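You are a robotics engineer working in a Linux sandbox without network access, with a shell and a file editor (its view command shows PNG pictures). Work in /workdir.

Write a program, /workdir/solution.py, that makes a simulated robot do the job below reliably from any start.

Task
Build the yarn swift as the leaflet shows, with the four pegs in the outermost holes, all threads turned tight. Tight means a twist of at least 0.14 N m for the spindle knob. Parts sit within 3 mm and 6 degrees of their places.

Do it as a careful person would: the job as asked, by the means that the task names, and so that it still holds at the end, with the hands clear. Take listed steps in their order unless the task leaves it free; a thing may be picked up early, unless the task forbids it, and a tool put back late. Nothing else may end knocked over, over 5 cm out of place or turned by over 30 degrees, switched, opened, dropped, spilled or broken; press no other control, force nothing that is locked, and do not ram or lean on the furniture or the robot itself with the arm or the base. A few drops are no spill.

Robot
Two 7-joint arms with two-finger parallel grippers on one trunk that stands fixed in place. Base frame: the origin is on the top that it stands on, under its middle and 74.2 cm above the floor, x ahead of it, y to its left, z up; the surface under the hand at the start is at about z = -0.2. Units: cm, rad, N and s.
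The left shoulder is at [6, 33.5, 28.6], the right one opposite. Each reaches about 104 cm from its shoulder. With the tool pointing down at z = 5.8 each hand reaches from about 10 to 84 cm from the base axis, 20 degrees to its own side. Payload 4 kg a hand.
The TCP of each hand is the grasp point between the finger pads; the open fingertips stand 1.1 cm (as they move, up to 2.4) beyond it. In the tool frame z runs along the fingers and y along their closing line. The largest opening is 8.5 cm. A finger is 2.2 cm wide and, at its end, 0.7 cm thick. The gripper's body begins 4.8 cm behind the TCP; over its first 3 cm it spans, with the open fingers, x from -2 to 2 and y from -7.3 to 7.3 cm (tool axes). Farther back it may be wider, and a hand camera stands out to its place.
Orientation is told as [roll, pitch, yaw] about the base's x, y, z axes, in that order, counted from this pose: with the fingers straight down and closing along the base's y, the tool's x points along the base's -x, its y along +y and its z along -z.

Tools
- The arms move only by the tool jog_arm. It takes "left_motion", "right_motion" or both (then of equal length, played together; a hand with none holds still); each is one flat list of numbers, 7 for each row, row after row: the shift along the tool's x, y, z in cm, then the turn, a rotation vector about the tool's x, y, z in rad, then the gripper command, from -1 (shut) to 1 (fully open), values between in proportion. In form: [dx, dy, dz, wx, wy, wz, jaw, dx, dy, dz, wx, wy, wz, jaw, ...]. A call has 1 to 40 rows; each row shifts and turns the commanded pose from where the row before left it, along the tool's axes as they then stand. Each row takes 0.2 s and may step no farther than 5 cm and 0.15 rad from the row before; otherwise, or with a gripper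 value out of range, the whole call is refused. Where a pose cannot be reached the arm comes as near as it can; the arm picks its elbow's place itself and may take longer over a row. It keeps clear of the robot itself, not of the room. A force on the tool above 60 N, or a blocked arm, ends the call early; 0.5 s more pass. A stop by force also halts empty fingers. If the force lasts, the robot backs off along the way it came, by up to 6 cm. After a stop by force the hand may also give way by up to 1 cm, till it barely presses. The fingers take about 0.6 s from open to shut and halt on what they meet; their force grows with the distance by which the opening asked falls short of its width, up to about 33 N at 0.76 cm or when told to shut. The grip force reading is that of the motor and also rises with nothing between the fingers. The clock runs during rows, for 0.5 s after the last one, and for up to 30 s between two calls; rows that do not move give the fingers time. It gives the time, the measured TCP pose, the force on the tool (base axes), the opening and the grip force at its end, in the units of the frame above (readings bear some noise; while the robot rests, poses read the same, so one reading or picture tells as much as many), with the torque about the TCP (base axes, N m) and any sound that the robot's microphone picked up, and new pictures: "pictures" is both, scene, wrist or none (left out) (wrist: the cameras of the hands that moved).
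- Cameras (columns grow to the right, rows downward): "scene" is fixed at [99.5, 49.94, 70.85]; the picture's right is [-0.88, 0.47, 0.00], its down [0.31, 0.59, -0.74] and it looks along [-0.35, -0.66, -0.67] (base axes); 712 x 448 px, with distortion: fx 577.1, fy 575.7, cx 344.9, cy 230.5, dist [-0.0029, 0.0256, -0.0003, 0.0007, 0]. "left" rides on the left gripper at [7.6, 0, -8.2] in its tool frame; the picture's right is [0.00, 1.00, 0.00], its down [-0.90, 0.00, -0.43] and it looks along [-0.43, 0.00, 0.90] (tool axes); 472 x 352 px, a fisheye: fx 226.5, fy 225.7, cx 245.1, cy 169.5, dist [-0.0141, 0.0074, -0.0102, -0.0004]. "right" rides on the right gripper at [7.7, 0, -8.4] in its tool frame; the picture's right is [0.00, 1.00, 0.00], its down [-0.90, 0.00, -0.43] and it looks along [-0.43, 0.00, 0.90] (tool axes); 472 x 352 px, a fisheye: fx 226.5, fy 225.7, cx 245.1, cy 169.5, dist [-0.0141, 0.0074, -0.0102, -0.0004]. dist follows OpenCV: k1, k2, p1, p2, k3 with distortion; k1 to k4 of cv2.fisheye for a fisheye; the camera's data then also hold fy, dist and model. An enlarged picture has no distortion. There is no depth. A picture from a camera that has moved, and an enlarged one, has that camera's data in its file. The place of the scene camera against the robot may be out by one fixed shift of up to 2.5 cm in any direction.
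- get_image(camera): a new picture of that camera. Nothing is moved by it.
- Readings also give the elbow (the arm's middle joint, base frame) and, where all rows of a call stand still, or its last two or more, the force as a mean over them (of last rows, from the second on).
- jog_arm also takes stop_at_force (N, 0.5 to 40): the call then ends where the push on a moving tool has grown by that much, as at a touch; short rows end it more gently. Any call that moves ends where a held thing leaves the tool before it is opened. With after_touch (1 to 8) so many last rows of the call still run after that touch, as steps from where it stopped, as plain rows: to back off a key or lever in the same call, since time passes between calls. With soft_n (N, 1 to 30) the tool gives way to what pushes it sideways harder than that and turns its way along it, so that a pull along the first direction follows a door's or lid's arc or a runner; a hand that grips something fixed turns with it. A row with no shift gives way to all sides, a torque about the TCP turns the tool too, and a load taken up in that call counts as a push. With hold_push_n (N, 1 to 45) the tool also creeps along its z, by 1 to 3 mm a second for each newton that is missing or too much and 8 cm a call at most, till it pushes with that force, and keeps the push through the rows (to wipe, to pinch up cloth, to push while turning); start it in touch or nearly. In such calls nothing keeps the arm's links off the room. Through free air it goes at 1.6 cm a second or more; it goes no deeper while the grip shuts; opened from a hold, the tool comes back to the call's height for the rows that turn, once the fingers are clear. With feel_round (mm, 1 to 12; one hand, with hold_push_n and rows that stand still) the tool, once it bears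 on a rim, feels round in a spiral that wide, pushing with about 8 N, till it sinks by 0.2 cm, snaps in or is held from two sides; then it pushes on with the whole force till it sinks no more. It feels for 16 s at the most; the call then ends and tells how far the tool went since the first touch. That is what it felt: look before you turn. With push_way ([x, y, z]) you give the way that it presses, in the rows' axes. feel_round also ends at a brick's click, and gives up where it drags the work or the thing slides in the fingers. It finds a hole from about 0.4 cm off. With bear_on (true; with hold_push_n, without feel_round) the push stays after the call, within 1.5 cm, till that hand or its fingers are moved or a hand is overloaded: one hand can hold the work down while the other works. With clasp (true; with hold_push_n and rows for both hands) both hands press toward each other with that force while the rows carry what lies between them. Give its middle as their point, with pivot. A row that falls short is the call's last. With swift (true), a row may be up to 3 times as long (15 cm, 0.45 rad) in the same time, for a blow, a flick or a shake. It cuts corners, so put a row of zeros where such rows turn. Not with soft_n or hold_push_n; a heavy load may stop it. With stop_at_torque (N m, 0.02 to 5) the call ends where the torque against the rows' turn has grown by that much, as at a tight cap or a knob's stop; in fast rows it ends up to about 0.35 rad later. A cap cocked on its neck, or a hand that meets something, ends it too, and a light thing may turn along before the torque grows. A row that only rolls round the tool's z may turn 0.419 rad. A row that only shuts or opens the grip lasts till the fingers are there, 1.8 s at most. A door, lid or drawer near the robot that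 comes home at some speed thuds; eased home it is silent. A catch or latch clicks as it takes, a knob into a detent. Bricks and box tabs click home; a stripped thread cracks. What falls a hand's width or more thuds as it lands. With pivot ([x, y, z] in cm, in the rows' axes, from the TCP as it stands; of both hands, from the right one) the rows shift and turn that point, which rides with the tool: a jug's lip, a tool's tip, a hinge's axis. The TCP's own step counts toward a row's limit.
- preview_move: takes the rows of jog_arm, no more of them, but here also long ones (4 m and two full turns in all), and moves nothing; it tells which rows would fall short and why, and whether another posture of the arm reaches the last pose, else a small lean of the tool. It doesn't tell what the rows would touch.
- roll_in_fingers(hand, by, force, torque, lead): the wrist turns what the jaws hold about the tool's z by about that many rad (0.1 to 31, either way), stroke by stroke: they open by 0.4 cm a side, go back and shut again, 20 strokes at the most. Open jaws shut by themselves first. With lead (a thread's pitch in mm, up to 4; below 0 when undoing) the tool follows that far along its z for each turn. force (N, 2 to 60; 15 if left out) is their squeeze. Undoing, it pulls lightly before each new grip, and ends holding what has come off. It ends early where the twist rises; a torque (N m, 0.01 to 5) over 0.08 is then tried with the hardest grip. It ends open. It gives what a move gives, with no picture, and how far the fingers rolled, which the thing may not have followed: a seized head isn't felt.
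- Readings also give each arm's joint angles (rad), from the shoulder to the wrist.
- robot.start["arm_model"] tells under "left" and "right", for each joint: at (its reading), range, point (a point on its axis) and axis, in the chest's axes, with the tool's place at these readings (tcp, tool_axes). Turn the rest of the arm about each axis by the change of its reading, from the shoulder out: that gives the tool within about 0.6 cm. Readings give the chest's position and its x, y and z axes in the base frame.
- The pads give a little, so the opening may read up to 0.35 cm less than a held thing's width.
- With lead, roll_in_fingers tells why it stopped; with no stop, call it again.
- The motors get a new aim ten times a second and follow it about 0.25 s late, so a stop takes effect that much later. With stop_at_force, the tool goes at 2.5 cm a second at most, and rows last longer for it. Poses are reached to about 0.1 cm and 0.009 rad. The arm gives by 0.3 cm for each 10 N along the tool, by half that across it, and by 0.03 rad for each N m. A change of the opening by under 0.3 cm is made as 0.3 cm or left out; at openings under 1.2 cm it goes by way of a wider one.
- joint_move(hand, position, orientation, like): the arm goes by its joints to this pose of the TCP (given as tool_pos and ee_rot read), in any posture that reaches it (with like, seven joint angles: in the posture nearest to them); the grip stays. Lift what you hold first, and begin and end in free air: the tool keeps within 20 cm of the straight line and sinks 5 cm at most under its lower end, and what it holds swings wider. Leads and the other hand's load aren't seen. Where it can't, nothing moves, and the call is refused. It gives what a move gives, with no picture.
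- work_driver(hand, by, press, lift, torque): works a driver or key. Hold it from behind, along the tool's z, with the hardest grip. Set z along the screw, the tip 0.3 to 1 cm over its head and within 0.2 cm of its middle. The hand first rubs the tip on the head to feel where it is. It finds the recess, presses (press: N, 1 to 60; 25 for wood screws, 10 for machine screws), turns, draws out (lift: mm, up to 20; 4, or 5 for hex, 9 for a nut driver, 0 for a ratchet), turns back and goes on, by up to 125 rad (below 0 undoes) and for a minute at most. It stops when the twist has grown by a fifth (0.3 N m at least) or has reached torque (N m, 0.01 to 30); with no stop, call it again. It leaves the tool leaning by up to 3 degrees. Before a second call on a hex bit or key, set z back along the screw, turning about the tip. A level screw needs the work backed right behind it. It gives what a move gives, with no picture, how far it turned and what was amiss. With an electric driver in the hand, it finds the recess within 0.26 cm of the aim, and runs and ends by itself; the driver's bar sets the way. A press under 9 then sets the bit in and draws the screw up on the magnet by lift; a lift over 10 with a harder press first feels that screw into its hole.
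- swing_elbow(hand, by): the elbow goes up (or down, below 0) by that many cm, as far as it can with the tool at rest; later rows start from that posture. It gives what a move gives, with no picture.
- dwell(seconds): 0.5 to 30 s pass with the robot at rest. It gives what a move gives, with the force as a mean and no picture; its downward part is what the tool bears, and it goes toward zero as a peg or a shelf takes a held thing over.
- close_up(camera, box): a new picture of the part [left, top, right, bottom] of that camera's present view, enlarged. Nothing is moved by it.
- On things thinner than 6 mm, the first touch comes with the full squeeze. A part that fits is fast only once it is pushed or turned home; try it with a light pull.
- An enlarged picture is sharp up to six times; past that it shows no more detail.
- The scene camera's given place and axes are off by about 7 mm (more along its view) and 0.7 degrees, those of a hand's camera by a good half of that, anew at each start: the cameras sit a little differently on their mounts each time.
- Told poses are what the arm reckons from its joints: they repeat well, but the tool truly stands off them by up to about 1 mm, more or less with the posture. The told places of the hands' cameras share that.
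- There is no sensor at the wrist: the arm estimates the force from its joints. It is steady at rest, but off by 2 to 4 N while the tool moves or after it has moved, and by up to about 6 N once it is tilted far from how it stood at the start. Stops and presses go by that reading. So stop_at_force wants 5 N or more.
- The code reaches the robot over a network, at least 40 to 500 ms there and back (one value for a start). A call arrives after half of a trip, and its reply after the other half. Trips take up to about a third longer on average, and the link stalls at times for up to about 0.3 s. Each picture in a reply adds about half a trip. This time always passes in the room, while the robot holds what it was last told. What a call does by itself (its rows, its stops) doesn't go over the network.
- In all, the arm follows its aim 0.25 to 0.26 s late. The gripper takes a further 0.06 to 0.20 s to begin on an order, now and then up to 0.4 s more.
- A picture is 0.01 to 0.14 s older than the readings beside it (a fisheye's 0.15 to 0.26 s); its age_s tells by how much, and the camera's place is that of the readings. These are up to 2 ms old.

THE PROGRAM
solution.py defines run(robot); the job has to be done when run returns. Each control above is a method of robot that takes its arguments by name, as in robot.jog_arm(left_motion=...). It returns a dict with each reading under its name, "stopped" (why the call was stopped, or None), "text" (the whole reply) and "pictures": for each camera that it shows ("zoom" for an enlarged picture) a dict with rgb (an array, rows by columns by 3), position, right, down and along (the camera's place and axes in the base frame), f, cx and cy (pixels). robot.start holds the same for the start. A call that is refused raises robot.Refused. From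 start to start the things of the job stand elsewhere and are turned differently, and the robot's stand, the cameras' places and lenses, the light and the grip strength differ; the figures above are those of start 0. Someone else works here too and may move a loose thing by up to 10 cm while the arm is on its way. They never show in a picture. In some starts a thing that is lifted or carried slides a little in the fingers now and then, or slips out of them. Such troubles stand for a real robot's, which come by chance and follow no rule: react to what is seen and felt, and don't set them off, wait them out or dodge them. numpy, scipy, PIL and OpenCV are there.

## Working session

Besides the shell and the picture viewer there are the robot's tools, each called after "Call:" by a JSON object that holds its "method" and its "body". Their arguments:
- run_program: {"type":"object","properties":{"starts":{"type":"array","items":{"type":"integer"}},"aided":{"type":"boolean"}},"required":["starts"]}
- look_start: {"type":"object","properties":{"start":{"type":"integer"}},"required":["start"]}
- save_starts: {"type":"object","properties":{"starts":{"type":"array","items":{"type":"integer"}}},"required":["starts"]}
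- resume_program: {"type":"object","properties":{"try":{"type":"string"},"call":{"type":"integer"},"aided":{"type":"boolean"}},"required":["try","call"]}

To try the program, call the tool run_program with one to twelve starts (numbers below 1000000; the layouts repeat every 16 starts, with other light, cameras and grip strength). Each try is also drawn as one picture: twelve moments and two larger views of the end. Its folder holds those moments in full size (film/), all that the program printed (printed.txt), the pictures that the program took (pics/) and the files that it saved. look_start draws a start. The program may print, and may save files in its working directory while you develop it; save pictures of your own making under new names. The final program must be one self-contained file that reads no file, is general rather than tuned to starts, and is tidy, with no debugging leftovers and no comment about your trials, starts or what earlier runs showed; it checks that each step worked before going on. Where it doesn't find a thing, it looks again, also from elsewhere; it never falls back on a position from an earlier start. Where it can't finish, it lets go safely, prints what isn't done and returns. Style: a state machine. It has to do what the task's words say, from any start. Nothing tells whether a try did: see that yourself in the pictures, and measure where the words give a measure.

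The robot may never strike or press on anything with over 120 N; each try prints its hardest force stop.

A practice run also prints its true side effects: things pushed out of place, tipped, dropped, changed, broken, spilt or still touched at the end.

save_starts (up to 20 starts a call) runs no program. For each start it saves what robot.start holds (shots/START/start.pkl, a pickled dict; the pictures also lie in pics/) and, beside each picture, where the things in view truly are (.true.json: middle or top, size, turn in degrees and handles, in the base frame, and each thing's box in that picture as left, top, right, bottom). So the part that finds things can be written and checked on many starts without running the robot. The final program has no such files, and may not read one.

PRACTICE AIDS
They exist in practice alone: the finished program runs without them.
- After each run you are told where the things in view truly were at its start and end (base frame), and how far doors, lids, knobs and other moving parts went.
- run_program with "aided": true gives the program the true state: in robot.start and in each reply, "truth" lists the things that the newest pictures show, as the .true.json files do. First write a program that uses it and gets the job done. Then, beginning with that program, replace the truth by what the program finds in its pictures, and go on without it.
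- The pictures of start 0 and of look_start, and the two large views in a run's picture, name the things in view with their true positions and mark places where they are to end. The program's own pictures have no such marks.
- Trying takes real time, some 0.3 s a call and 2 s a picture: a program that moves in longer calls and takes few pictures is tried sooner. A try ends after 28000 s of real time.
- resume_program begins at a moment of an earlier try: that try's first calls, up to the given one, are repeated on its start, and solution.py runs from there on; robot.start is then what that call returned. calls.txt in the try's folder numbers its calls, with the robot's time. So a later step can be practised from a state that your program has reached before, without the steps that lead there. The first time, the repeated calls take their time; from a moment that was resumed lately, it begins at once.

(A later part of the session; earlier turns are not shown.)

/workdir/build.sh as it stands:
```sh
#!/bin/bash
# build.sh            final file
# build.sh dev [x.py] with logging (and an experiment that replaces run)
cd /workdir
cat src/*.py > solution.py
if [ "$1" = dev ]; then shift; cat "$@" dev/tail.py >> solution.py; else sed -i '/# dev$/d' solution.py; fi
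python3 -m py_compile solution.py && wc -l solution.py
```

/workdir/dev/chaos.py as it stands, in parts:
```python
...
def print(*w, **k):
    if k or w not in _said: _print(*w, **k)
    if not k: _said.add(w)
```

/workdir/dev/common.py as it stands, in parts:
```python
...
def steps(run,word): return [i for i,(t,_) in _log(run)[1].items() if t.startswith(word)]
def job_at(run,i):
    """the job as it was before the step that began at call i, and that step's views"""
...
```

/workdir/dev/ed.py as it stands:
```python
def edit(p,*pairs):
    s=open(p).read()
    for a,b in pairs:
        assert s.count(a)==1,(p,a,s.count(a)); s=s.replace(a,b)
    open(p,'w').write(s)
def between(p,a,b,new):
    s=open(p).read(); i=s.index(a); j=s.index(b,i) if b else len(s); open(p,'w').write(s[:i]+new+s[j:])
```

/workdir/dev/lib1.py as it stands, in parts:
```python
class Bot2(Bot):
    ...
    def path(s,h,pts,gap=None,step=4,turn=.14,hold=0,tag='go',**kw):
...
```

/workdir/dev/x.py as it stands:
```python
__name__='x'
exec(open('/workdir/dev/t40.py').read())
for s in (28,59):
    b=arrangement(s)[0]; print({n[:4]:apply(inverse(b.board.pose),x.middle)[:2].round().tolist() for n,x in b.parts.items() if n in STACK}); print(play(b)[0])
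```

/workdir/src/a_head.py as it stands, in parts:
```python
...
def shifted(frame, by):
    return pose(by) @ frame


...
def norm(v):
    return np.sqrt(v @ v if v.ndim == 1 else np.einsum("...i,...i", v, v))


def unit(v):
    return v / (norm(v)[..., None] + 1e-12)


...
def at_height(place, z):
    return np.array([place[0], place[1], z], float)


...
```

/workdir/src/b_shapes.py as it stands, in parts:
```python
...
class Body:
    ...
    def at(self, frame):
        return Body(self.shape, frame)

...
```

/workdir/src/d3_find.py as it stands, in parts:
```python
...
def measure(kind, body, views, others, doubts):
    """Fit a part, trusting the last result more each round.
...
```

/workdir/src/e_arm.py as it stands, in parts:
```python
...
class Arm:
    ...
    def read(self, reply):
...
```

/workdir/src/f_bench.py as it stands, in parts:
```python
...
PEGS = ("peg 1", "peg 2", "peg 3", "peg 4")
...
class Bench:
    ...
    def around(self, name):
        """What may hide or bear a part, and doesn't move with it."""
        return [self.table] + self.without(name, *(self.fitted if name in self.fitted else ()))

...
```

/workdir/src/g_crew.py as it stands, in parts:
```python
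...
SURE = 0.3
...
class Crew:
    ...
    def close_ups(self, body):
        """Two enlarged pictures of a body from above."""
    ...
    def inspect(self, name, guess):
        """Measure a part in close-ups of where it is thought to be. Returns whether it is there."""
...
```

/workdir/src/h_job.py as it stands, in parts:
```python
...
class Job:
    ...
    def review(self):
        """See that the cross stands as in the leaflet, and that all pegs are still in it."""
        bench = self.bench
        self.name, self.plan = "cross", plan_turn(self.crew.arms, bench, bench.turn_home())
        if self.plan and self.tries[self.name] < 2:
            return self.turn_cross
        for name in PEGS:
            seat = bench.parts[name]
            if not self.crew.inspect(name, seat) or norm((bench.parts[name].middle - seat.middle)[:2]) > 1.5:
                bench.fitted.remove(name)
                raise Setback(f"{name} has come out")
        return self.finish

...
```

View /workdir/v/a.png

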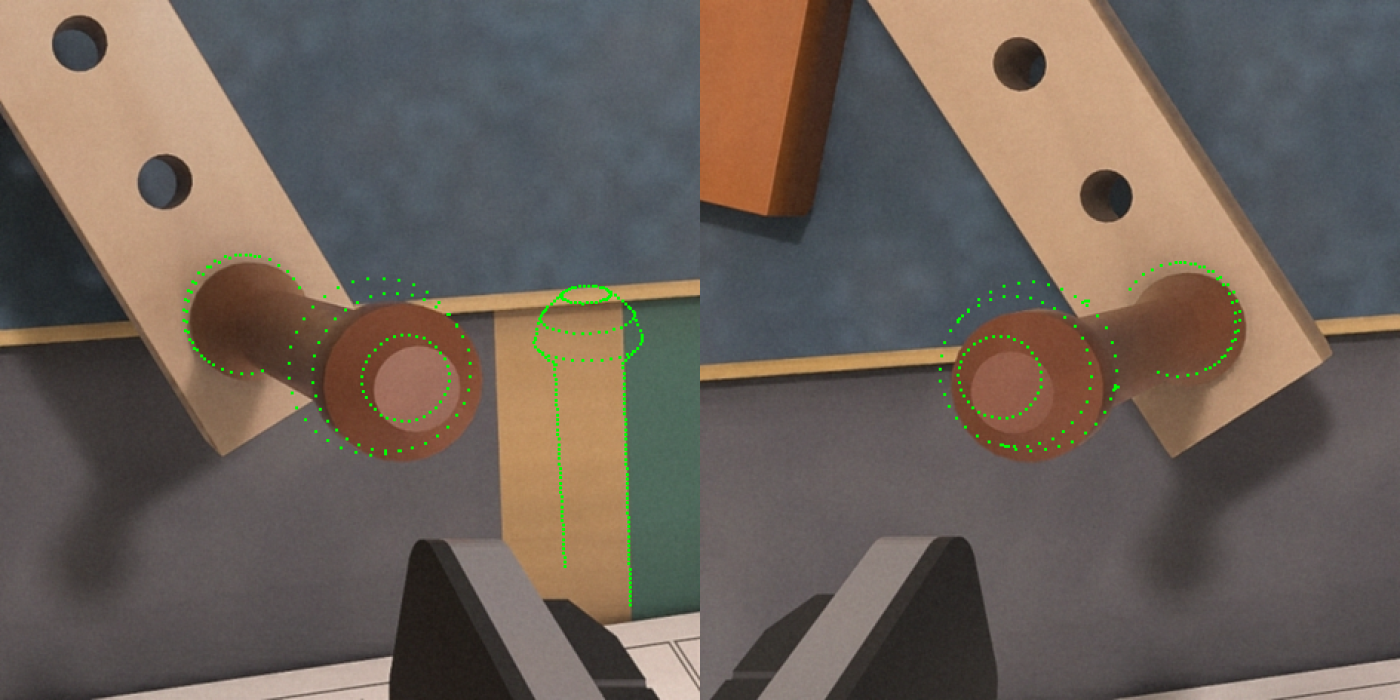

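```bash
cd /workdir && export OMP_NUM_THREADS=1 OPENBLAS_NUM_THREADS=1; nproc; cat > dev/t42.py <<'E'
exec(open('/workdir/dev/common.py').read())
import os
def note(*w): pass
def one(run):
    out=[]
    try:
        i=steps(run,'review')[-1]; j,V=job_at(run,i)
    except Exception as e: return run,[]
    b=j.bench
    if len(V)!=8: return run,[]
    for k,name in enumerate(PEGS):
        seat=b.parts[name]; views=V[2*k:2*k+2]
        m=measure('peg',seat,views,b.around(name),(0.5,0.15))
        ph=seat.at(shifted(seat.pose,unit(at_height(b.axis-seat.place,0))*3.0*b.scale))
        p=measure('peg',ph,views,b.around(name),(0.5,0.15))
        out.append((round(m.support,2),round(norm(m.middle-seat.middle),2),round(p.support,2),round(norm(p.middle-ph.middle),1)))
    return run,out
from multiprocessing import Pool
runs=sorted(os.path.basename(d) for d in glob.glob('runs/03[56]_*'))
with Pool(4) as P:
    for run,out in P.imap(one,runs): print(run,[tuple(map(float,o)) for o in out])
E
python3 dev/t42.py; cat src/e_arm.py
```

```text
1
035_start62 [(0.51, 0.25, 0.08, 0.3), (0.46, 0.13, 0.1, 0.6), (0.48, 0.2, 0.06, 0.4), (0.42, 0.18, 0.11, 0.6)]
035_start63 [(0.61, 0.23, 0.08, 0.6), (0.63, 0.2, 0.08, 0.8), (0.55, 0.23, 0.06, 1.4), (0.58, 0.14, 0.08, 0.8)]
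035_start64 [(0.59, 0.21, 0.07, 0.3), (0.49, 0.23, 0.06, 0.9), (0.54, 0.11, 0.04, 1.2), (0.42, 0.07, 0.06, 0.5)]
035_start65 [(0.61, 0.04, 0.07, 0.3), (0.63, 0.06, 0.08, 0.8), (0.59, 0.16, 0.08, 0.3), (0.5, 0.16, 0.04, 0.3)]
035_start66 [(0.36, 0.14, 0.06, 0.6), (0.39, 0.11, 0.07, 0.5), (0.39, 0.15, 0.1, 0.8), (0.39, 0.18, 0.05, 0.3)]
035_start67 [(0.62, 0.26, 0.06, 0.5), (0.55, 0.17, 0.04, 0.6), (0.56, 0.22, 0.04, 1.3), (0.46, 0.25, 0.04, 0.6)]
035_start68 [(0.65, 0.16, 0.06, 0.5), (0.64, 0.15, 0.05, 1.0), (0.6, 0.12, 0.04, 1.1), (0.56, 0.23, 0.07, 1.0)]
035_start69 [(0.54, 0.08, 0.08, 0.9), (0.5, 0.29, 0.07, 0.7), (0.51, 0.34, 0.06, 0.4), (0.42, 0.05, 0.07, 0.6)]
035_start70 [(0.58, 0.13, 0.07, 0.5), (0.63, 0.05, 0.06, 0.7), (0.59, 0.05, 0.09, 1.1), (0.5, 0.14, 0.07, 1.1)]
035_start71 [(0.58, 0.32, 0.1, 0.7), (0.59, 0.5, 0.08, 0.4), (0.49, 0.51, 0.06, 0.7), (0.45, 0.39, 0.05, 0.4)]
035_start72 [(0.44, 0.12, 0.04, 0.4), (0.51, 0.14, 0.04, 0.5), (0.56, 0.12, 0.04, 1.0), (0.55, 0.12, 0.04, 0.7)]
035_start74 [(0.56, 0.09, 0.08, 0.7), (0.53, 0.31, 0.07, 0.4), (0.44, 0.42, 0.06, 1.0), (0.45, 0.11, 0.08, 0.8)]
036_start105 [(0.61, 0.13, 0.09, 0.8), (0.63, 0.13, 0.06, 1.1), (0.63, 0.21, 0.06, 0.7), (0.56, 0.11, 0.1, 1.3)]
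036_start75 [(0.51, 0.19, 0.05, 0.4), (0.48, 0.11, 0.04, 0.7), (0.54, 0.2, 0.03, 0.8), (0.42, 0.08, 0.05, 0.9)]
036_start76 [(0.54, 0.09, 0.06, 0.8), (0.59, 0.14, 0.08, 0.5), (0.6, 0.16, 0.09, 0.7), (0.5, 0.15, 0.07, 0.7)]
036_start77 [(0.63, 0.07, 0.03, 0.2), (0.62, 0.1, 0.06, 0.4), (0.63, 0.14, 0.05, 0.6), (0.57, 0.2, 0.05, 0.8)]
036_start80 [(0.64, 0.22, 0.07, 0.5), (0.62, 0.27, 0.08, 0.6), (0.44, 0.23, 0.08, 0.6), (0.54, 0.17, 0.08, 0.8)]
036_start81 [(0.64, 0.09, 0.07, 0.3), (0.51, 0.23, 0.09, 1.3), (0.62, 0.14, 0.07, 0.8), (0.6, 0.14, 0.06, 0.8)]
036_start87 [(0.55, 0.07, 0.09, 0.3), (0.45, 0.14, 0.11, 0.6), (0.38, 0.15, 0.09, 0.7), (0.34, 0.25, 0.1, 1.0)]
036_start88 [(0.4, 0.3, 0.08, 0.4), (0.51, 0.18, 0.07, 0.9), (0.4, 0.29, 0.03, 0.6), (0.36, 0.19, 0.11, 0.7)]
036_start90 [(0.63, 0.14, 0.05, 0.8), (0.62, 0.15, 0.04, 1.0), (0.6, 0.16, 0.04, 0.7), (0.55, 0.14, 0.06, 1.1)]
036_start93 [(0.61, 0.15, 0.09, 0.9), (0.64, 0.12, 0.08, 0.5), (0.62, 0.13, 0.05, 0.7), (0.62, 0.06, 0.08, 1.0)]
# ---------------------------------------------------------------- arms

WIDE_OPEN = 8.5
UPPER_ARM, FOREARM, WRIST = 42.1, 31.45, 31.0
REACH = UPPER_ARM + FOREARM - 1.2
LOWEST_ELBOW = 36.5


def split(tool):
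    """A tool's attitude as the heading of its camera side and a swing from straight down."""
    lean = swing(-Z, tool[:3, 2])
    return bearing(pose(turn=-lean)[:3, :3] @ tool[:3, 0]), lean


def blend(a, b, share):
    step = inverse(a) @ b
    return a @ pose(share * step[:3, 3], share * rotvec(step))


class Arm:
    """One arm with its gripper and camera.

    `aim` is the commanded pose, `tool` the read one, `load` the held part in the tool's frame.
    """

    def __init__(self, robot, side):
        self.robot, self.side = robot, side
        self.sign = 1 if side == "left" else -1
        start = robot.start
        first_joint, second_joint = start["arm_model"][side]["point"][:2]
        self.shoulder = at_height(first_joint, second_joint[2]) + start["chest position"]
        self.opening, self.fix, self.load = WIDE_OPEN, np.eye(4), None
        self.read(start)
        self.aim = self.tool
        self.first_view = self.view_of(start["pictures"][side])
        self.mount = inverse(self.tool) @ self.first_view.told

    def read(self, reply):
        reading = lambda name: np.array(reply[f"{self.side}_{name}"])
        turn = Rotation.from_euler("xyz", reading("ee_rot")).as_matrix() @ np.diag([-1, 1, -1])
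        self.tool = pose(reading("tool_pos"), turn)
        self.gap, self.force = float(reading("finger_gap")), reading("force")
        self.moment, self.joints, self.elbow = reading("moment"), reading("joint angles"), reading("elbow")
        self.roll = -self.sign * self.joints[6]
        return reply

    def twist(self, tool):
        """About the last joint's angle; it is zero with the camera away from the shoulder."""
        wrist = apply(tool, -WRIST * Z) - self.shoulder
        return wrap(split(tool)[0] - bearing(wrist))

    def strain(self, tool, leeway=0.0):
        """How awkward a pose is, with leeway to either side and above; infinite where it is out of reach."""
        wrist = apply(tool, -WRIST * Z) - self.shoulder
        stretch = norm(wrist + np.copysign(leeway, wrist @ tool[:3, 1]) * tool[:3, 1] + 2 * leeway * Z)
        twist, across = abs(self.twist(tool)), -self.sign * tool[1, 3]
        if not 30 < stretch < REACH or twist > 2.4 or across > 32:
            return np.inf
        elbow = self.highest_elbow(tool)
        bend = norm(swing(self.shoulder + wrist - elbow, tool[:3, 2]))
        if bend > 1.95 or elbow[2] < LOWEST_ELBOW:
            return np.inf
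        excess = np.maximum([stretch - 66, 0.4 - bend, across - 15, LOWEST_ELBOW + 8 - elbow[2]], 0)
        return 0.1 * twist ** 2 + excess @ (excess[0] / 30, 3, 0.05, excess[3] / 6)

    def highest_elbow(self, tool):
        wrist = apply(tool, -WRIST * Z) - self.shoulder
        cosine = (UPPER_ARM ** 2 + wrist @ wrist - FOREARM ** 2) / (2 * UPPER_ARM * norm(wrist))
        slope = np.arcsin(unit(wrist)[2]) + np.arccos(min(cosine, 1))
        return self.shoulder + UPPER_ARM * (np.cos(slope) * compass(bearing(wrist)) + np.sin(slope) * Z)

    def route(self, start, goals, step=4.5):
        """Poses a row apart that lead through the goals, without winding the wrist over its stop."""
        poses, twist = [start], self.twist(start)
        if start is self.aim:
            twist = self.roll + wrap(twist - self.roll)
        for goal in goals:
            origin = poses[-1]
            (heading, lean), (last_heading, last_lean) = split(origin), split(goal)
            turn = self.twist(goal) - twist
            twist += turn
            turn += wrap(last_heading - heading - turn)
            shift = goal[:3, 3] - origin[:3, 3]
            rows = int(max(norm(shift) / step, np.hypot(turn, norm(last_lean - lean)) / 0.14)) + 1
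            while True:
                leg = [pose(origin[:3, 3] + k * shift, lean + k * (last_lean - lean))
                       @ tool_pose((0, 0, 0), heading + k * turn) for k in np.linspace(0, 1, rows + 1)]
                if max(norm(rotvec(inverse(a) @ b)) for a, b in zip(leg, leg[1:])) < 0.149:
                    break
                rows += 1
            poses += leg[1:]
        return poses[1:]

    def move(self, *goals, step=4.5, opening=None, rest=0, **options):
        """Go through the goals. Returns why the robot stopped early, or None."""
        poses = self.route(self.aim, goals, step)
        poses += [poses[-1] if poses else self.aim] * rest
        return self.follow(poses or [self.aim], opening, **options)

    def go(self, *goals, **options):
        """A move that has to arrive."""
        stopped = self.move(*goals, rest=1, **options)
        if stopped:
            raise Setback(stopped)

    def follow(self, poses, opening=None, **options):
        if opening is not None:
            self.opening = np.clip(opening, 0, WIDE_OPEN)
        for first in range(0, len(poses), 40):
            path = [self.aim] + poses[first:first + 40]
            steps = [inverse(a) @ b for a, b in zip(path, path[1:])]
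            rows = [[*s[:3, 3], *rotvec(s), 2 * self.opening / WIDE_OPEN - 1] for s in steps]
            motion = {f"{self.side}_motion": np.round(rows, 6).ravel().tolist()}
            stopped = self.read(self.robot.jog_arm(**motion, **options))["stopped"]
            if stopped:
                self.aim = self.tool
                return stopped
            short = norm((path[-1] - self.tool)[:3, 3])
            self.aim = blend(path[-1], self.tool, 0.3 if short < 0.5 else 1.0)
            if short > 1.5:
                return "the arm fell short"
        return None

    def screw(self, axis, by, pace, push, **options):
        """Turn clockwise about an upright axis by `pace` a row, bearing down with a push (N)."""
        angles = np.r_[0, 0, np.arange(0, by, pace)]
        self.move(*[turn_about(axis, -angle * Z) @ self.aim for angle in angles], rest=1, hold_push_n=push, **options)

    def steady_torque(self):
        self.read(self.robot.dwell(seconds=1.0))
        self.aim = self.tool
        return self.moment[2]

    def cruise(self, poses):
        """A long move in free air. A low elbow is raised on the way, to keep it off the leaflet."""
        legs = 1 if self.highest_elbow(poses[-1])[2] > LOWEST_ELBOW + 18 else len(poses) // 9 + 1
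        for leg in np.array_split(poses, legs):
            self.go(*leg)
            room = self.highest_elbow(self.tool)[2] - self.elbow[2]
            if self.elbow[2] - room < LOWEST_ELBOW + 10 and room > 1.2:
                self.read(self.robot.swing_elbow(hand=self.side, by=float(room)))
                note("elbow", self.side, round(room, 1), self.elbow, self.highest_elbow(self.tool), (self.tool - self.aim)[:3, 3])  # dev

    def untangle(self):
        """Bring a shoulder that has turned over back to its usual posture, high in free air."""
        if self.joints[1] > 0.05 and abs(self.joints[2]) < 1.3:
            return
        self.go(shifted(self.aim, max(0, 33 - self.aim[2, 3]) * Z))
        self.read(self.robot.joint_move(hand=self.side, position=[50, 30 * self.sign, 33], orientation=[0, 0, np.pi],
                                        like=[0, 0.4, 0, 1.4, 0, 1.3, 0]))
        self.aim = self.tool

    def hull(self):
        """Points all over the hand, opened wide if it is empty, and all over its load as it may sag."""
        points = list(hand_skin(round(self.gap)))
        if not self.load:
            return np.vstack([*points, *hand_skin(WIDE_OPEN)])
        skin, up = self.load.skin, self.tool[2, :3]
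        return np.vstack([*points, skin, skin - np.outer(0.5 + 0.2 * norm(np.cross(skin, up)), up)])

    def view_of(self, picture):
        return View(picture, self.fix, self.tool, self.gap, self.load)

    def look(self):
        return self.view_of(self.robot.get_image(camera=self.side)["pictures"][self.side])

    def close_up(self, points, margin):
        """An enlarged picture that takes in the points and a margin (cm) round them."""
        eye = self.tool @ self.mount @ self.fix
        points = np.reshape(points, (-1, 3))
        pixels, _ = self.first_view.project(apply(self.first_view.pose @ inverse(eye), points))
        size = np.array(self.first_view.rgb.shape[1::-1])
        rim = margin * self.first_view.focal[0] / norm(points - eye[:3, 3]).min()
        half = np.clip(np.ptp(pixels, axis=0).max() / 2 + rim, 40, 140)
        middle = np.clip((pixels.min(0) + pixels.max(0)) / 2, half, size - half)
        box = np.r_[middle - half, middle + half].astype(int).tolist()
        return self.view_of(self.robot.close_up(camera=self.side, box=box)["pictures"]["zoom"])

    def viewpoint(self, point, distance, twist, lean):
        """A tool pose from which the camera looks at the point, drawn in until it is in reach."""
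        tool = tool_pose(point, bearing(point - self.shoulder) + twist, lean)
        tool = shifted(tool, point - apply(tool @ self.mount, distance * Z))
        for _ in range(40):
            wrist = apply(tool, -WRIST * Z) - self.shoulder
            if norm(wrist) < REACH - 3:
                break
            tool = shifted(tool, -compass(bearing(wrist)))
        return tool

    def rest_pose(self):
        return tool_pose(self.shoulder + (40, 17 * self.sign, 7), -0.6 * self.sign)
```

```bash
cd /workdir && python3 - <<'E'
import sys; sys.path.insert(0,'dev')
from ed import edit
edit('src/h_job.py',("""            if not self.crew.inspect(name, seat) or norm((bench.parts[name].middle - seat.middle)[:2]) > 1.5:
""","""            seen = measure("peg", seat, self.crew.close_ups(seat), bench.around(name), (0.5, 0.15))
            if seen.support < 0.7 * SURE or norm(seen.middle - seat.middle) > 1.5:
"""))
E
ls runs/036_start81 runs/036_start81/film; ls runs/*.png 2>/dev/null | tail -3; cat dev/t30.py
```

```text
runs/036_start81:
calls.txt
film
film.png
log.pkl
notes.txt
pics
printed.txt
snap.pkl
solution.py

runs/036_start81/film:
00_0s.png
01_43s.png
02_97s.png
03_157s.png
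04_230s.png
05_325s.png
06_460s.png
07_632s.png
08_881s.png
09_1037s.png
10_1223s.png
11_1372s.png
"""knob torque readings against the true angle still to go; base yaw change"""
exec(open('dev/common.py').read())
import os
for d in sys.argv[1:]:
  run=os.path.basename(d); log=_log(run)[0][1]; out=[]; ang=0; last=None; b0=None
  for i,(n,kw,r,tag) in enumerate(log):
    if not tag.startswith('screw') or 'left_moment' not in r: continue
    T=tdict(r)
    if 'knob' not in T or 'base' not in T: continue
    if n=='jog_arm': h='left' if 'left_motion' in kw else 'right'
    a=T['base']['yaw']-T['knob']['yaw']; ang+=0 if last is None else (a-last+20)%360-20; last=a; b=T['base']['yaw']; b0=b0 or b
    if n=='dwell' and log[i+2][0]=='dwell': out.append((ang,round(r[h+'_moment'][2]-log[i+2][2][h+'_moment'][2],2),round(r[h+'_force'][2]-log[i+2][2][h+'_force'][2]))); g=r[h+'_grip_force']
  if out: print(run,'grip',g,len(out),'base',b-b0,[(round(ang-a),t,f) for a,t,f in out if abs(t)>.07 or ang-a<9])
```

View /workdir/runs/036_start81/film.png

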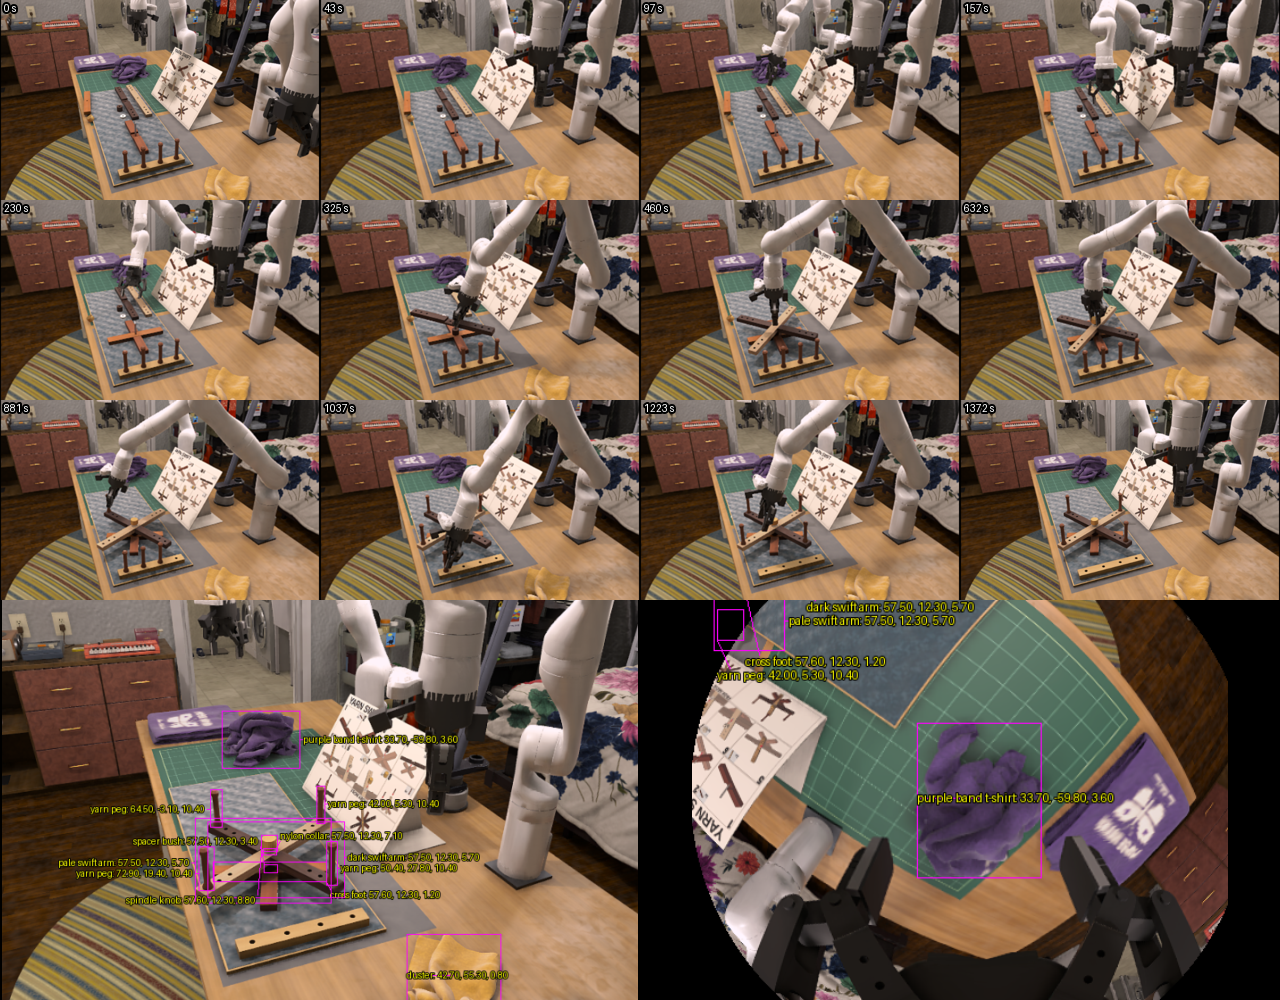

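```bash
cd /workdir && export OMP_NUM_THREADS=1 OPENBLAS_NUM_THREADS=1; python3 dev/t30.py runs/035_* runs/036_*
```

```text
035_start62 grip 42.0 13 base -1.0 [(-1, 0.2, 9), (-1, 0.36, 8)]
035_start63 grip 41.0 13 base -3.0 [(0, 0.15, 11), (0, 0.47, 11)]
035_start64 grip 32.9 12 base -15.0 [(0, 0.15, 10), (1, 0.01, 11), (0, 0.37, 10), (0, 0.37, 12)]
035_start65 grip 43.2 14 base 8.0 [(4, 0.17, 12), (0, 0.09, 9), (-1, 0.17, 9), (-1, 0.15, 9), (0, -0.01, 10), (0, 0.29, 11), (0, 0.44, 12)]
035_start66 grip 43.6 13 base 0.0 [(0, 0.26, 10), (1, 0.2, 10), (0, 0.32, 11)]
035_start67 grip 40.1 13 base -5.0 [(13, 0.14, 10), (6, 0.13, 8), (0, 0.35, 9)]
035_start68 grip 39.0 17 base 2.0 [(4, 0.12, 9), (0, 0.42, 10), (0, -0.02, 10), (1, 0.17, 11), (0, 0.34, 10)]
035_start69 grip 36.0 20 base -6.0 [(383, -0.1, 12), (14, 0.14, 10), (-1, 0.47, 11), (-1, 0.44, 9)]
035_start70 grip 37.1 13 base 2.0 [(-1, 0.4, 11), (1, -0.06, 11), (-1, 0.19, 11), (0, 0.35, 12)]
035_start71 grip 34.4 19 base 0.0 [(1, 0.26, 11), (1, -0.01, 10), (1, 0.35, 10), (1, 0.14, 9), (1, 0.08, 9), (2, 0.13, 8), (0, 0.29, 11)]
035_start72 grip 31.5 13 base 2.0 [(12, 0.13, 10), (9, 0.14, 9), (0, 0.15, 9), (0, 0.23, 9)]
035_start74 grip 40.7 39 base 12.0 [(1, 0.19, 12), (0, 0.14, 11), (1, 0.01, 9), (0, 0.43, 12), (0, -0.02, 11), (2, 0.05, 12), (0, 0.44, 12), (1, -0.04, 11), (0, 0.44, 12), (0, 0.04, 12), (0, 0.43, 12), (0, 0.07, 11), (0, 0.46, 13), (0, 0.12, 12), (1, -0.06, 12), (0, 0.4, 12), (0, 0.01, 12), (0, -0.03, 12), (0, 0.25, 12), (0, -0.16, 12), (0, 0.4, 11), (0, -0.06, 11), (0, 0.41, 12), (0, 0.4, 13)]
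036_start105 grip 39.9 14 base -9.0 [(1255, 0.09, 13), (0, 0.16, 10), (0, 0.0, 12), (0, 0.42, 10), (0, 0.35, 12)]
036_start75 grip 32.9 16 base -12.0 [(1175, 0.1, 10), (-1, 0.33, 11), (0, 0.39, 10)]
036_start76 grip 31.4 10 base 2.0 [(2, 0.18, 12), (0, 0.4, 11)]
036_start77 grip 40.8 12 base -3.0 [(1, 0.17, 10), (0, 0.36, 11)]
036_start80 grip 31.6 14 base 1.0 [(7, 0.19, 10), (0, 0.14, 11), (0, 0.37, 11)]
036_start81 grip 41.9 9 base -18.0 [(0, 0.34, 9), (0, 0.39, 10)]
036_start87 grip 31.5 13 base 0.0 [(3, 0.14, 10), (0, 0.24, 10)]
036_start88 grip 41.4 18 base -5.0 [(-1, 0.38, 11), (-1, 0.38, 10)]
036_start90 grip 40.9 11 base -4.0 [(0, 0.25, 9), (0, 0.36, 8)]
036_start93 grip 37.4 16 base -3.0 [(1835, -0.08, 10), (2, 0.18, 9), (0, 0.39, 9)]
```

```bash
cd /workdir && cat src/b_shapes.py src/c_view.py src/d1_calib.py
```

```text
# ---------------------------------------------------------------- shapes

BOX_GRID = np.array(list(product(np.linspace(-1, 1, 5), repeat=3)))


def line(a, b, spacing=0.3):
    """An edge as rows of point and direction."""
    a, b = np.array([a, b], float)
    count = int(norm(b - a) / spacing) + 1
    points = a + np.outer((np.arange(count) + 0.5) / count, b - a)
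    return np.c_[points, np.tile(unit(b - a), (count, 1))]


def ring(centre, radius, count=36):
    angles = np.arange(count) * 2 * np.pi / count
    return np.c_[centre + radius * compass(angles), compass(angles + np.pi / 2)]


def rectangle(left, right, half_width, z, spacing=0.3):
    corners = [(left, -half_width, z), (right, -half_width, z),
               (right, half_width, z), (left, half_width, z)]
    return np.vstack([line(corners[i - 1], corners[i], spacing) for i in range(4)])


def box_distance(points, middle, half):
    out = np.abs(points - middle) - half
    inside = np.maximum(np.maximum(out[..., 0], out[..., 1]), out[..., 2])
    return norm(np.maximum(out, 0)) + np.minimum(inside, 0)


def box_skin(middle, half, spacing=1.0):
    """Points all over the faces of a box."""
    points = np.array(list(product(*[np.linspace(-1, 1, int(2 * h / spacing) + 2) for h in half])))
    return middle + half * points[np.abs(points).max(1) == 1]


class Shape:
    """A solid within a box (`middle`, `half`), with points all over its `skin`.

    It tells its edges as seen from an eye, and its distance from points (below 0 inside).
    `flutes` is how far its true edges stray from those.
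    """

    flutes = 0.0

    @cached_property
    def core(self):
        """Points well inside."""
        points = self.middle + 0.7 * self.half * BOX_GRID
        return points[self.distance(points) < 0]


class Turned(Shape):
    """A solid of revolution about z. Its profile is a closed loop of (radius, height)."""

    def __init__(self, scale, *profile, flutes=0.0):
        self.profile, self.flutes = scale * np.array(profile, float), flutes
        self.radius, self.top = self.profile.max(0)
        self.bottom = self.profile[:, 1].min()
        self.middle = Z * (self.top + self.bottom) / 2
        self.half = np.array([self.radius, self.radius, (self.top - self.bottom) / 2])
        slopes = np.array([bearing(b - a) for a, b in self.walls()])
        sharp = wrap(slopes - np.roll(slopes, 1)) > 0.4
        self.rings = np.vstack([ring(z * Z, r) for r, z in self.profile[sharp] if r > 0])
        self.skin = np.vstack([ring(z * Z, r, 8)[:, :3] for a, b in self.walls()
                               for r, z in np.linspace(a, b, int(norm(b - a)) + 2)])

    def walls(self):
        return zip(self.profile, np.roll(self.profile, -1, axis=0))

    def edges(self, eye):
        found = [self.rings]
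        for (r0, z0), (r1, z1) in self.walls():
            if z1 - z0 < 0.25:
                continue
            cosine = (r0 + (r1 - r0) * (eye[2] - z0) / (z1 - z0)) / (norm(eye[:2]) + 1e-9)
            if abs(cosine) < 0.95:
                for out in compass(bearing(eye) + np.arccos(cosine) * np.array([-1, 1])):
                    found.append(line(r0 * out + z0 * Z, r1 * out + z1 * Z, 0.12))
        return np.vstack(found)

    def distance(self, points):
        at = np.c_[norm(points[:, :2]) + 1e-6, points[:, 2]]
        nearest, inside = np.full(len(at), np.inf), np.zeros(len(at), bool)
        for a, b in self.walls():
            if a[0] > 0 or b[0] > 0:
                share = np.clip((at - a) @ (b - a) / norm(b - a) ** 2, 0, 1)
                nearest = np.minimum(nearest, norm(at - a - np.outer(share, b - a)))
            if a[1] != b[1]:
                crossing = a[0] + (at[:, 1] - a[1]) * (b[0] - a[0]) / (b[1] - a[1])
                inside ^= ((a[1] > at[:, 1]) != (b[1] > at[:, 1])) & (at[:, 0] < crossing)
        return np.where(inside, -nearest, nearest)


class Bar(Shape):
    """A bar along x, with holes (place, radius) and a half-lap notch above (1) or below (-1)."""

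    def __init__(self, scale, length, notch, holes):
        self.half = scale * np.array([length / 2, 1.8, 1.0])
        self.middle, self.bottom, self.top = scale * Z, 0.0, 2.0 * scale
        self.notch, self.holes = notch, scale * np.reshape(holes, (-1, 2))
        self.lap, self.mouth = 1.84 * scale, 2.04 * scale
        self.skin = box_skin(self.middle, self.half)
        self.skin = self.skin[self.distance(self.skin) < 0.01]
        end, side, mid = self.half
        cut_face, whole_face = mid + notch * mid, mid - notch * mid
        found = [rectangle(-end, end, side, whole_face), rectangle(-self.lap, self.lap, side, mid),
                 rectangle(-end, -self.mouth, side, cut_face), rectangle(self.mouth, end, side, cut_face)]
        for place, radius in self.holes:
            for z in (whole_face, cut_face if place else mid):
                found.append(ring(place * X + z * Z, radius))
        self.lines = np.vstack(found)

    def edges(self, eye):
        return self.lines

    def distance(self, points):
        lap = box_distance(points, self.middle * (1 + self.notch), (self.lap, 9, self.half[2]))
        out = np.maximum(box_distance(points, self.middle, self.half), -lap)
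        for place, radius in self.holes:
            out = np.maximum(out, radius - np.hypot(points[:, 0] - place, points[:, 1]))
        return out


class Block(Shape):
    """A plain box whose top face has an outline, and a rim inside that if given."""

    def __init__(self, scale, length, width, bottom, top, rim=0.0):
        self.bottom, self.top = scale * bottom, scale * top
        self.middle = Z * (self.top + self.bottom) / 2
        self.half = scale * np.array([length, width, top - bottom]) / 2
        self.skin = self.middle + self.half * BOX_GRID
        x, y, _ = self.half
        self.lines = np.vstack([rectangle(inset - x, x - inset, y - inset, self.top, x / 60 + 0.2)
                                for inset in {0.0, rim * scale}])

    def edges(self, eye):
        return self.lines

    def distance(self, points):
        return box_distance(points, self.middle, self.half)


class Group(Shape):
    """Bodies that move as one."""

    def __init__(self, *bodies):
        self.bodies = bodies
        self.skin = np.vstack([body.skin for body in bodies])
        self.half = np.ptp(self.skin, axis=0) / 2
        self.middle = self.skin.min(0) + self.half

    def edges(self, eye):
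        return np.vstack([body.edges(eye) for body in self.bodies])

    def distance(self, points):
        return np.min([body.distance(points) for body in self.bodies], axis=0)


def kit(scale):
    """The shapes of the kit. A part's origin is the middle of the face that it sits on."""
    bore = [(0, 0.45)]
    holes = bore + [(side * place, 0.5) for side in (-1, 1) for place in (12, 15, 18)]

    def sleeve(radius, height):
        return Turned(scale, (0.55, 0), (radius, 0), (radius, height - 0.04), (radius - 0.04, height),
                      (0.55, height), (0.45, height - 0.1), (0.45, 0.1))

    rack = Body(Block(scale, 3.6, 27, 0, 2), pose(37.25 * scale * X))
    spindle = Turned(scale, (0, 1), (0.4, 1), (0.4, 9.1), (0.295, 9.2), (0, 9.2))
    return {
        "board": Group(Body(Block(scale, 82, 33, -1, 0, rim=0.4), pose()), rack),
        "base": Group(Body(Bar(scale, 26, 1, []), pose()), Body(spindle, pose())),
        "spindle": spindle,
        "cross foot": Bar(scale, 26, -1, bore),
        "dark arm": Bar(scale, 40, 1, holes),
        "pale arm": Bar(scale, 40, -1, holes),
        "bush": sleeve(1.59, 2.8),
        "collar": sleeve(1.49, 1.0),
        "knob": Turned(scale, (0.52, 0), (1.68, 0), (1.645, 2.2), (0, 2.2), (0, 1.6), (0.45, 1.6), flutes=0.035),
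        "peg": Turned(scale, (0, -1.6), (0.37, -1.6), (0.47, -1.5), (0.47, 0), (1.1, 0), (1.1, 0.4),
                      (0.7, 1.25), (0.7, 8.0), (1.1, 8.5), (0.95, 9.08), (0.5, 9.6), (0, 9.6)),
    }


@dataclass(eq=False)
class Body:
    """A shape at a pose. `support` is the share of its edges that pictures bore out."""
    shape: object
    pose: np.ndarray
    support: float = 0.0
    growth: float = 1.0

    @property
    def place(self):
        return self.pose[:3, 3]

    @property
    def middle(self):
        return apply(self.pose, self.shape.middle)

    @property
    def skin(self):
        return apply(self.pose, self.shape.skin)

    @property
    def core(self):
        return apply(self.pose, self.shape.core)

    def solids(self):
        if not isinstance(self.shape, Group):
            return [self]
        return [solid for body in self.shape.bodies for solid in body.at(self.pose @ body.pose).solids()]

    def at(self, frame):
        return Body(self.shape, frame)

    def turned(self, turn):
        return self.at(turn_about(self.middle, turn) @ self.pose)

    def edges(self, eye):
        local = self.shape.edges(apply(inverse(self.pose), eye))
        return np.c_[apply(self.pose, local[:, :3]), local[:, 3:] @ self.pose[:3, :3].T]

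    def distance(self, points):
        local = apply(inverse(self.pose), points)
        out = box_distance(local, self.shape.middle, self.shape.half)
        near = out < 1.0
        if near.any():
            out[near] = self.shape.distance(local[near])
        return out


def distance_to(bodies, points, limit=3.0):
    """How far the points are from the nearest of the bodies, up to a limit."""
    out = np.full(points.shape[:-1], limit)
    low, high = points.reshape(-1, 3).min(0) - limit, points.reshape(-1, 3).max(0) + limit
    for body in bodies:
        half = np.abs(body.pose[:3, :3]) @ body.shape.half
        if np.all(body.middle + half > low) and np.all(body.middle - half < high):
            out = np.minimum(out, body.distance(points))
    return out


def fingertip(gap):
    """How far the fingertips stand beyond the TCP."""
    return np.sqrt(5.715 ** 2 - (gap / 2 - 0.55) ** 2) - 3.255


def hand_boxes(gap):
    """The hand as boxes (middle, half size) in the tool frame: fingers, palm, cameras, wrist."""
    tip, side = fingertip(gap), gap / 2
    spans = [((-1.1, 1.1), (side, side + 0.75), (tip - 0.7, tip)),
             ((-1.1, 1.1), (side, side + 1.4), (tip - 3.8, tip - 0.7)),
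             ((-1.8, 1.8), (side, side + 3.3), (tip - 5.0, tip - 3.8)),
             ((-1.9, 1.9), (side * 0.6, side * 0.6 + 4.7), (-4.8, tip - 5.0))]
    spans = [(x, both, z) for x, y, z in spans for both in (y, (-y[1], -y[0]))]
    spans += [((-2.0, 2.0), (-7.0, 7.0), (-9.0, -4.8)),
              ((4.0, 9.9), (-1.4, 1.4), (-11.5, -8.2)),
              ((-5.6, -3.0), (-1.9, 1.9), (-12.0, -8.1)),
              ((3.0, 8.1), (-4.8, 4.8), (-16.5, -14.1)),
              ((-3.8, 3.8), (-3.8, 3.8), (-34.0, -9.8))]
    return [(np.mean(s, 1), np.ptp(s, axis=1) / 2) for s in np.array(spans)]


def finger_bodies(gap):
    return [Body(Block(1, 2 * x, 2 * y, -z, z), pose(middle)) for middle, (x, y, z) in hand_boxes(gap)[:8]]


@lru_cache(maxsize=None)
def hand_skin(gap):
    """Points all over the fingers, and all over the rest of the hand."""
    boxes = hand_boxes(gap)
    return (np.vstack([box_skin(*box, 1.2) for box in boxes[:4]]),
            np.vstack([box_skin(*box, 2.0) for box in boxes[4:]]))


# ---------------------------------------------------------------- pictures

class View:
    """A hand camera's picture. `fix` corrects the told pose of the camera."""

    def __init__(self, picture, fix, tool, gap, load=None):
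        self.picture, self.rgb = picture, picture["rgb"].astype(np.float32)
        axes = np.column_stack([picture[k] for k in ("right", "down", "along")])
        self.told = pose(picture["position"], Rotation.from_matrix(axes).as_matrix())
        self.pose = self.told @ fix
        self.focal = np.array([picture["f"], picture.get("fy", picture["f"])])
        self.centre = np.array([picture["cx"], picture["cy"]]) - 0.5
        self.fisheye = picture["dist"] if picture.get("model") == "fisheye" else None
        self.tool, self.gap, self.load = tool, gap, load

    def project(self, points):
        """Pixels of points, and which of them lie within the picture."""
        local = apply(inverse(self.pose), np.asarray(points, float))
        off_axis = norm(local[..., :2]) + 1e-9
        angle = np.arctan2(off_axis, local[..., 2])
        if self.fisheye is None:
            radius = np.tan(np.minimum(angle, 1.4))
        else:
            a = np.minimum(angle, 1.3)
            radius = a * (1 + a * a * np.polyval(self.fisheye[::-1], a * a))
        pixels = self.centre + self.focal * local[..., :2] * (radius / off_axis)[..., None]
        size = np.array(self.rgb.shape[1::-1])
        return pixels, (angle < 1.02) & np.all((pixels > 2) & (pixels < size - 3), axis=-1)

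    def sample(self, pixels, image=None):
        return cv2.remap(self.rgb if image is None else image, pixels.astype(np.float32), None,
                         cv2.INTER_LINEAR, borderMode=cv2.BORDER_REPLICATE)

    @cached_property
    def open_area(self):
        """1 where the picture shows something other than the hand and its load."""
        mask = np.ones(self.rgb.shape[:2], np.uint8)
        hand = [middle + half * BOX_GRID for middle, half in hand_boxes(self.gap)[:9]]
        for points in hand + ([self.load.skin] if self.load else []):
            pixels, _ = self.project(apply(self.tool, points))
            cv2.fillConvexPoly(mask, cv2.convexHull(pixels.round().astype(np.int32)), 0)
        return mask

    @cached_property
    def slopes(self):
        """The colours' gradients along columns and rows, in units of what grain and texture give."""
        smooth = blur(np.sqrt(self.rgb + 12), 1.3 if self.fisheye is None else 0.6)
        slopes = [cv2.Scharr(smooth, -1, *order) for order in ((1, 0), (0, 1))]
        size = np.hypot(norm(slopes[0]), norm(slopes[1]))
        grain = 2 * np.percentile(size[20:200, 100:-100], 35) + 0.5
        return [slope * self.open_area[..., None] / np.float32(grain) for slope in slopes]

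    def shows(self, points):
        """Pixels of points, and which are neither outside the picture nor behind the hand."""
        pixels, inside = self.project(points)
        index = np.where(inside[..., None], pixels, 0).astype(int)
        return pixels, inside & (self.open_area[index[..., 1], index[..., 0]] > 0)

    def merit(self, points):
        """Greater where the points are seen from near and from straight above."""
        sight = self.pose[:3, 3] - points
        return 30 * np.maximum(sight[..., 2], 0) ** 3 / norm(sight) ** 4

    def in_hand(self):
        """The same picture in the frame of the tool that took it, with the hand not masked out."""
        view = View(self.picture, np.eye(4), np.eye(4), self.gap)
        view.pose, view.open_area = inverse(self.tool) @ self.pose, np.ones_like(self.open_area)
        return view

    def from_above(self, points):
        """The picture redrawn on a grid of points, and where that is valid."""
        pixels, valid = self.shows(points)
        return self.sample(pixels), valid


def grid(frame, half_x, half_y, step):
    """Points on the x-y plane of a frame: rows along y, columns along x."""
    x, y = np.meshgrid(np.arange(-half_x, half_x, step), np.arange(-half_y, half_y, step))
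    return apply(frame, np.dstack([x, y, np.zeros_like(x)]))


def blur(image, sigma):
    return cv2.GaussianBlur(np.asarray(image, np.float32), (0, 0), sigma)


def vertex(before, here, after):
    """Where a parabola through three samples peaks, counted from the middle one."""
    return np.clip(0.5 * (after - before) / np.maximum(2 * here - before - after, 1e-9), -1, 1)


# ---------------------------------------------------------------- camera calibration

def felt_texture(view, points, on_board):
    """The fine pattern of the felt on a grid of points; zero where there is no felt in sight."""
    image, valid = view.from_above(points)
    valid &= on_board & (unit(view.pose[:3, 3] - points)[..., 2] > 0.62)
    if valid.sum() < 100:
        return np.zeros(valid.shape, np.float32)
    levels = np.log(image + 10)
    blue, shade = blur(levels[..., 2] - levels[..., 0], 1), levels.mean(-1)
    felt = valid & (blue > np.percentile(blue[valid], 65) - 0.2)
    felt &= np.abs(blur(shade, 1) - blur(shade, 4)) < 0.09
    felt = cv2.erode(felt.astype(np.float32), np.ones((5, 5)))
    fine, coarse = (blur(shade * felt, s) / (blur(felt, s) + 1e-6) for s in (1, 4))
    return (fine - coarse) * felt


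def felt_matches(views, board, reach, step=0.125, half=15):
    """Spots of felt seen in two views: the views' numbers and the two lines of sight."""
    points = grid(board.pose, board.shape.half[0] + 2, board.shape.half[1] + 2, step)
    on_board = board.distance(points - 0.45 * Z) < -0.35
    textures = [felt_texture(view, points, on_board) for view in views]
    reach, matches = int(reach / step), []
    spots = [range(half + reach, n - half - reach, half) for n in on_board.shape]
    for (i, j), row, col in product(combinations(range(len(views)), 2), *spots):
        patch, window = (textures[k][row - n:row + n, col - n:col + n]
                         for k, n in ((i, half), (j, half + reach)))
        if np.mean(patch != 0) < 0.7 or np.mean(window != 0) < 0.5:
            continue
        score = cv2.matchTemplate(window, patch, cv2.TM_CCORR_NORMED)
        _, best, _, (u, v) = cv2.minMaxLoc(score)
        if best > 0.55 and 0 < min(u, v) and max(u, v) < 2 * reach:
            shift = np.array([u + vertex(*score[v, u - 1:u + 2]), v + vertex(*score[v - 1:v + 2, u])])
            spot = points[row, col]
            twin = spot + board.pose[:3, :2] @ (shift - reach) * step
            matches.append(((i, j), (apply(inverse(views[i].pose), spot), apply(inverse(views[j].pose), twin))))
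    return [np.array(column) for column in zip(*matches)]


def calibrate(views, board):
    """Correct one camera's place so that its views agree on the felt. Returns it and the felt's height."""
    told = np.array([view.told for view in views])
    height, found = board.place[2], np.zeros(6)
    for reach in (1.75, 0.5):
        matches = felt_matches(views, board.at(shifted(board.pose, (height - board.place[2]) * Z)), reach)
        if not matches or len(matches[0]) < 25:
            raise Setback("too little of the felt is in sight")
        pairs, rays = matches

        def misfit(values):
            cameras = (told @ pose(values[:3], values[3:6]))[pairs]
            eyes, ways = cameras[..., :3, 3], np.einsum("nkij,nkj->nki", cameras[..., :3, :3], rays)
            hits = eyes + ways * ((values[6] - eyes[..., 2]) / ways[..., 2])[..., None]
            return np.r_[(hits[:, 0] - hits[:, 1])[:, :2].ravel(), 0.05 * values[:3], 2 * values[3:6]]

        values = np.r_[found, height]
        for loss, scale in (("soft_l1", 0.1), ("cauchy", 0.07)):
            values = least_squares(misfit, values, loss=loss, f_scale=scale).x
        found, height = values[:6], values[6]
        for view in views:
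            view.pose = view.told @ pose(found[:3], found[3:])
    note("calib", len(pairs), values[:3], values[3:6] * 1000, height, np.median(np.abs(misfit(values))))  # dev
    return pose(found[:3], found[3:]), height
```

```bash
cd /workdir && ./build.sh && grep -n "note(\|_D\b\|_S\[\|# dev\|truth\|open(" solution.py; awk 'length>125{print FILENAME": "FNR": "length}' solution.py; python3 -m pyflakes solution.py 2>&1 | head; python3 - <<'E'
import ast,re
s=open('/workdir/solution.py').read(); t=ast.parse(s)
names=[]
for n in ast.walk(t):
    if isinstance(n,(ast.FunctionDef,ast.ClassDef)): names.append(n.name)
    if isinstance(n,(ast.Import,ast.ImportFrom)): names+= [a.asname or a.name for a in n.names]
for n in t.body:
    if isinstance(n,ast.Assign): names+=[x.id for x in ast.walk(n.targets[0]) if isinstance(x,ast.Name)]
print([n for n in set(names) if len(re.findall(r'\b'+n+r'\b',s))<2])
attrs=set(re.findall(r'self\.(\w+)',s)); print([a for a in attrs if len(re.findall(r'\b'+a+r'\b',s))<2])
for f in ast.walk(t):
    if isinstance(f,ast.FunctionDef):
        st={x.id for x in ast.walk(f) if isinstance(x,ast.Name) and isinstance(x.ctx,ast.Store)}|{a.arg for a in f.args.args}
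        ld={x.id for x in ast.walk(f) if isinstance(x,ast.Name) and isinstance(x.ctx,ast.Load)}
        if st-ld-{'_','self'}: print(f.name,st-ld-{'_','self'})
E
grep -n "\.force\b" solution.py
```

```text
1931 solution.py
python3.13: No module named pyflakes
[]
[]
edges {'eye'}
edges {'eye'}
834:        self.gap, self.force = float(reading("finger_gap")), reading("force")
```

```bash
cd /workdir && python3 - <<'E'
import sys; sys.path.insert(0,'dev')
from ed import edit
edit('src/e_arm.py',("""        self.gap, self.force = float(reading("finger_gap")), reading("force")
        self.moment, self.joints, self.elbow = reading("moment"), reading("joint angles"), reading("elbow")
""","""        self.gap, self.moment = float(reading("finger_gap")), reading("moment")
        self.force = reading("force")  # dev
        self.joints, self.elbow = reading("joint angles"), reading("elbow")
"""))
E
./build.sh dev; export OMP_NUM_THREADS=1 OPENBLAS_NUM_THREADS=1; timeout 550 python3 dev/mock.py 3 | grep -v touch | tail -8; ./build.sh; cp -r src bak/src_037; grep -c "note(" solution.py
```

```text
1986 solution.py
  MOCK 1 WRIST STOP left
  MOCK 1 joint move roll 0.06831815444632072
  MOCK 339 laid knob -0.1 0.0
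The swift is built.
real 119 cpu 119 calls 488 from 311
3 t 803 off: {}
1931 solution.py
0
```

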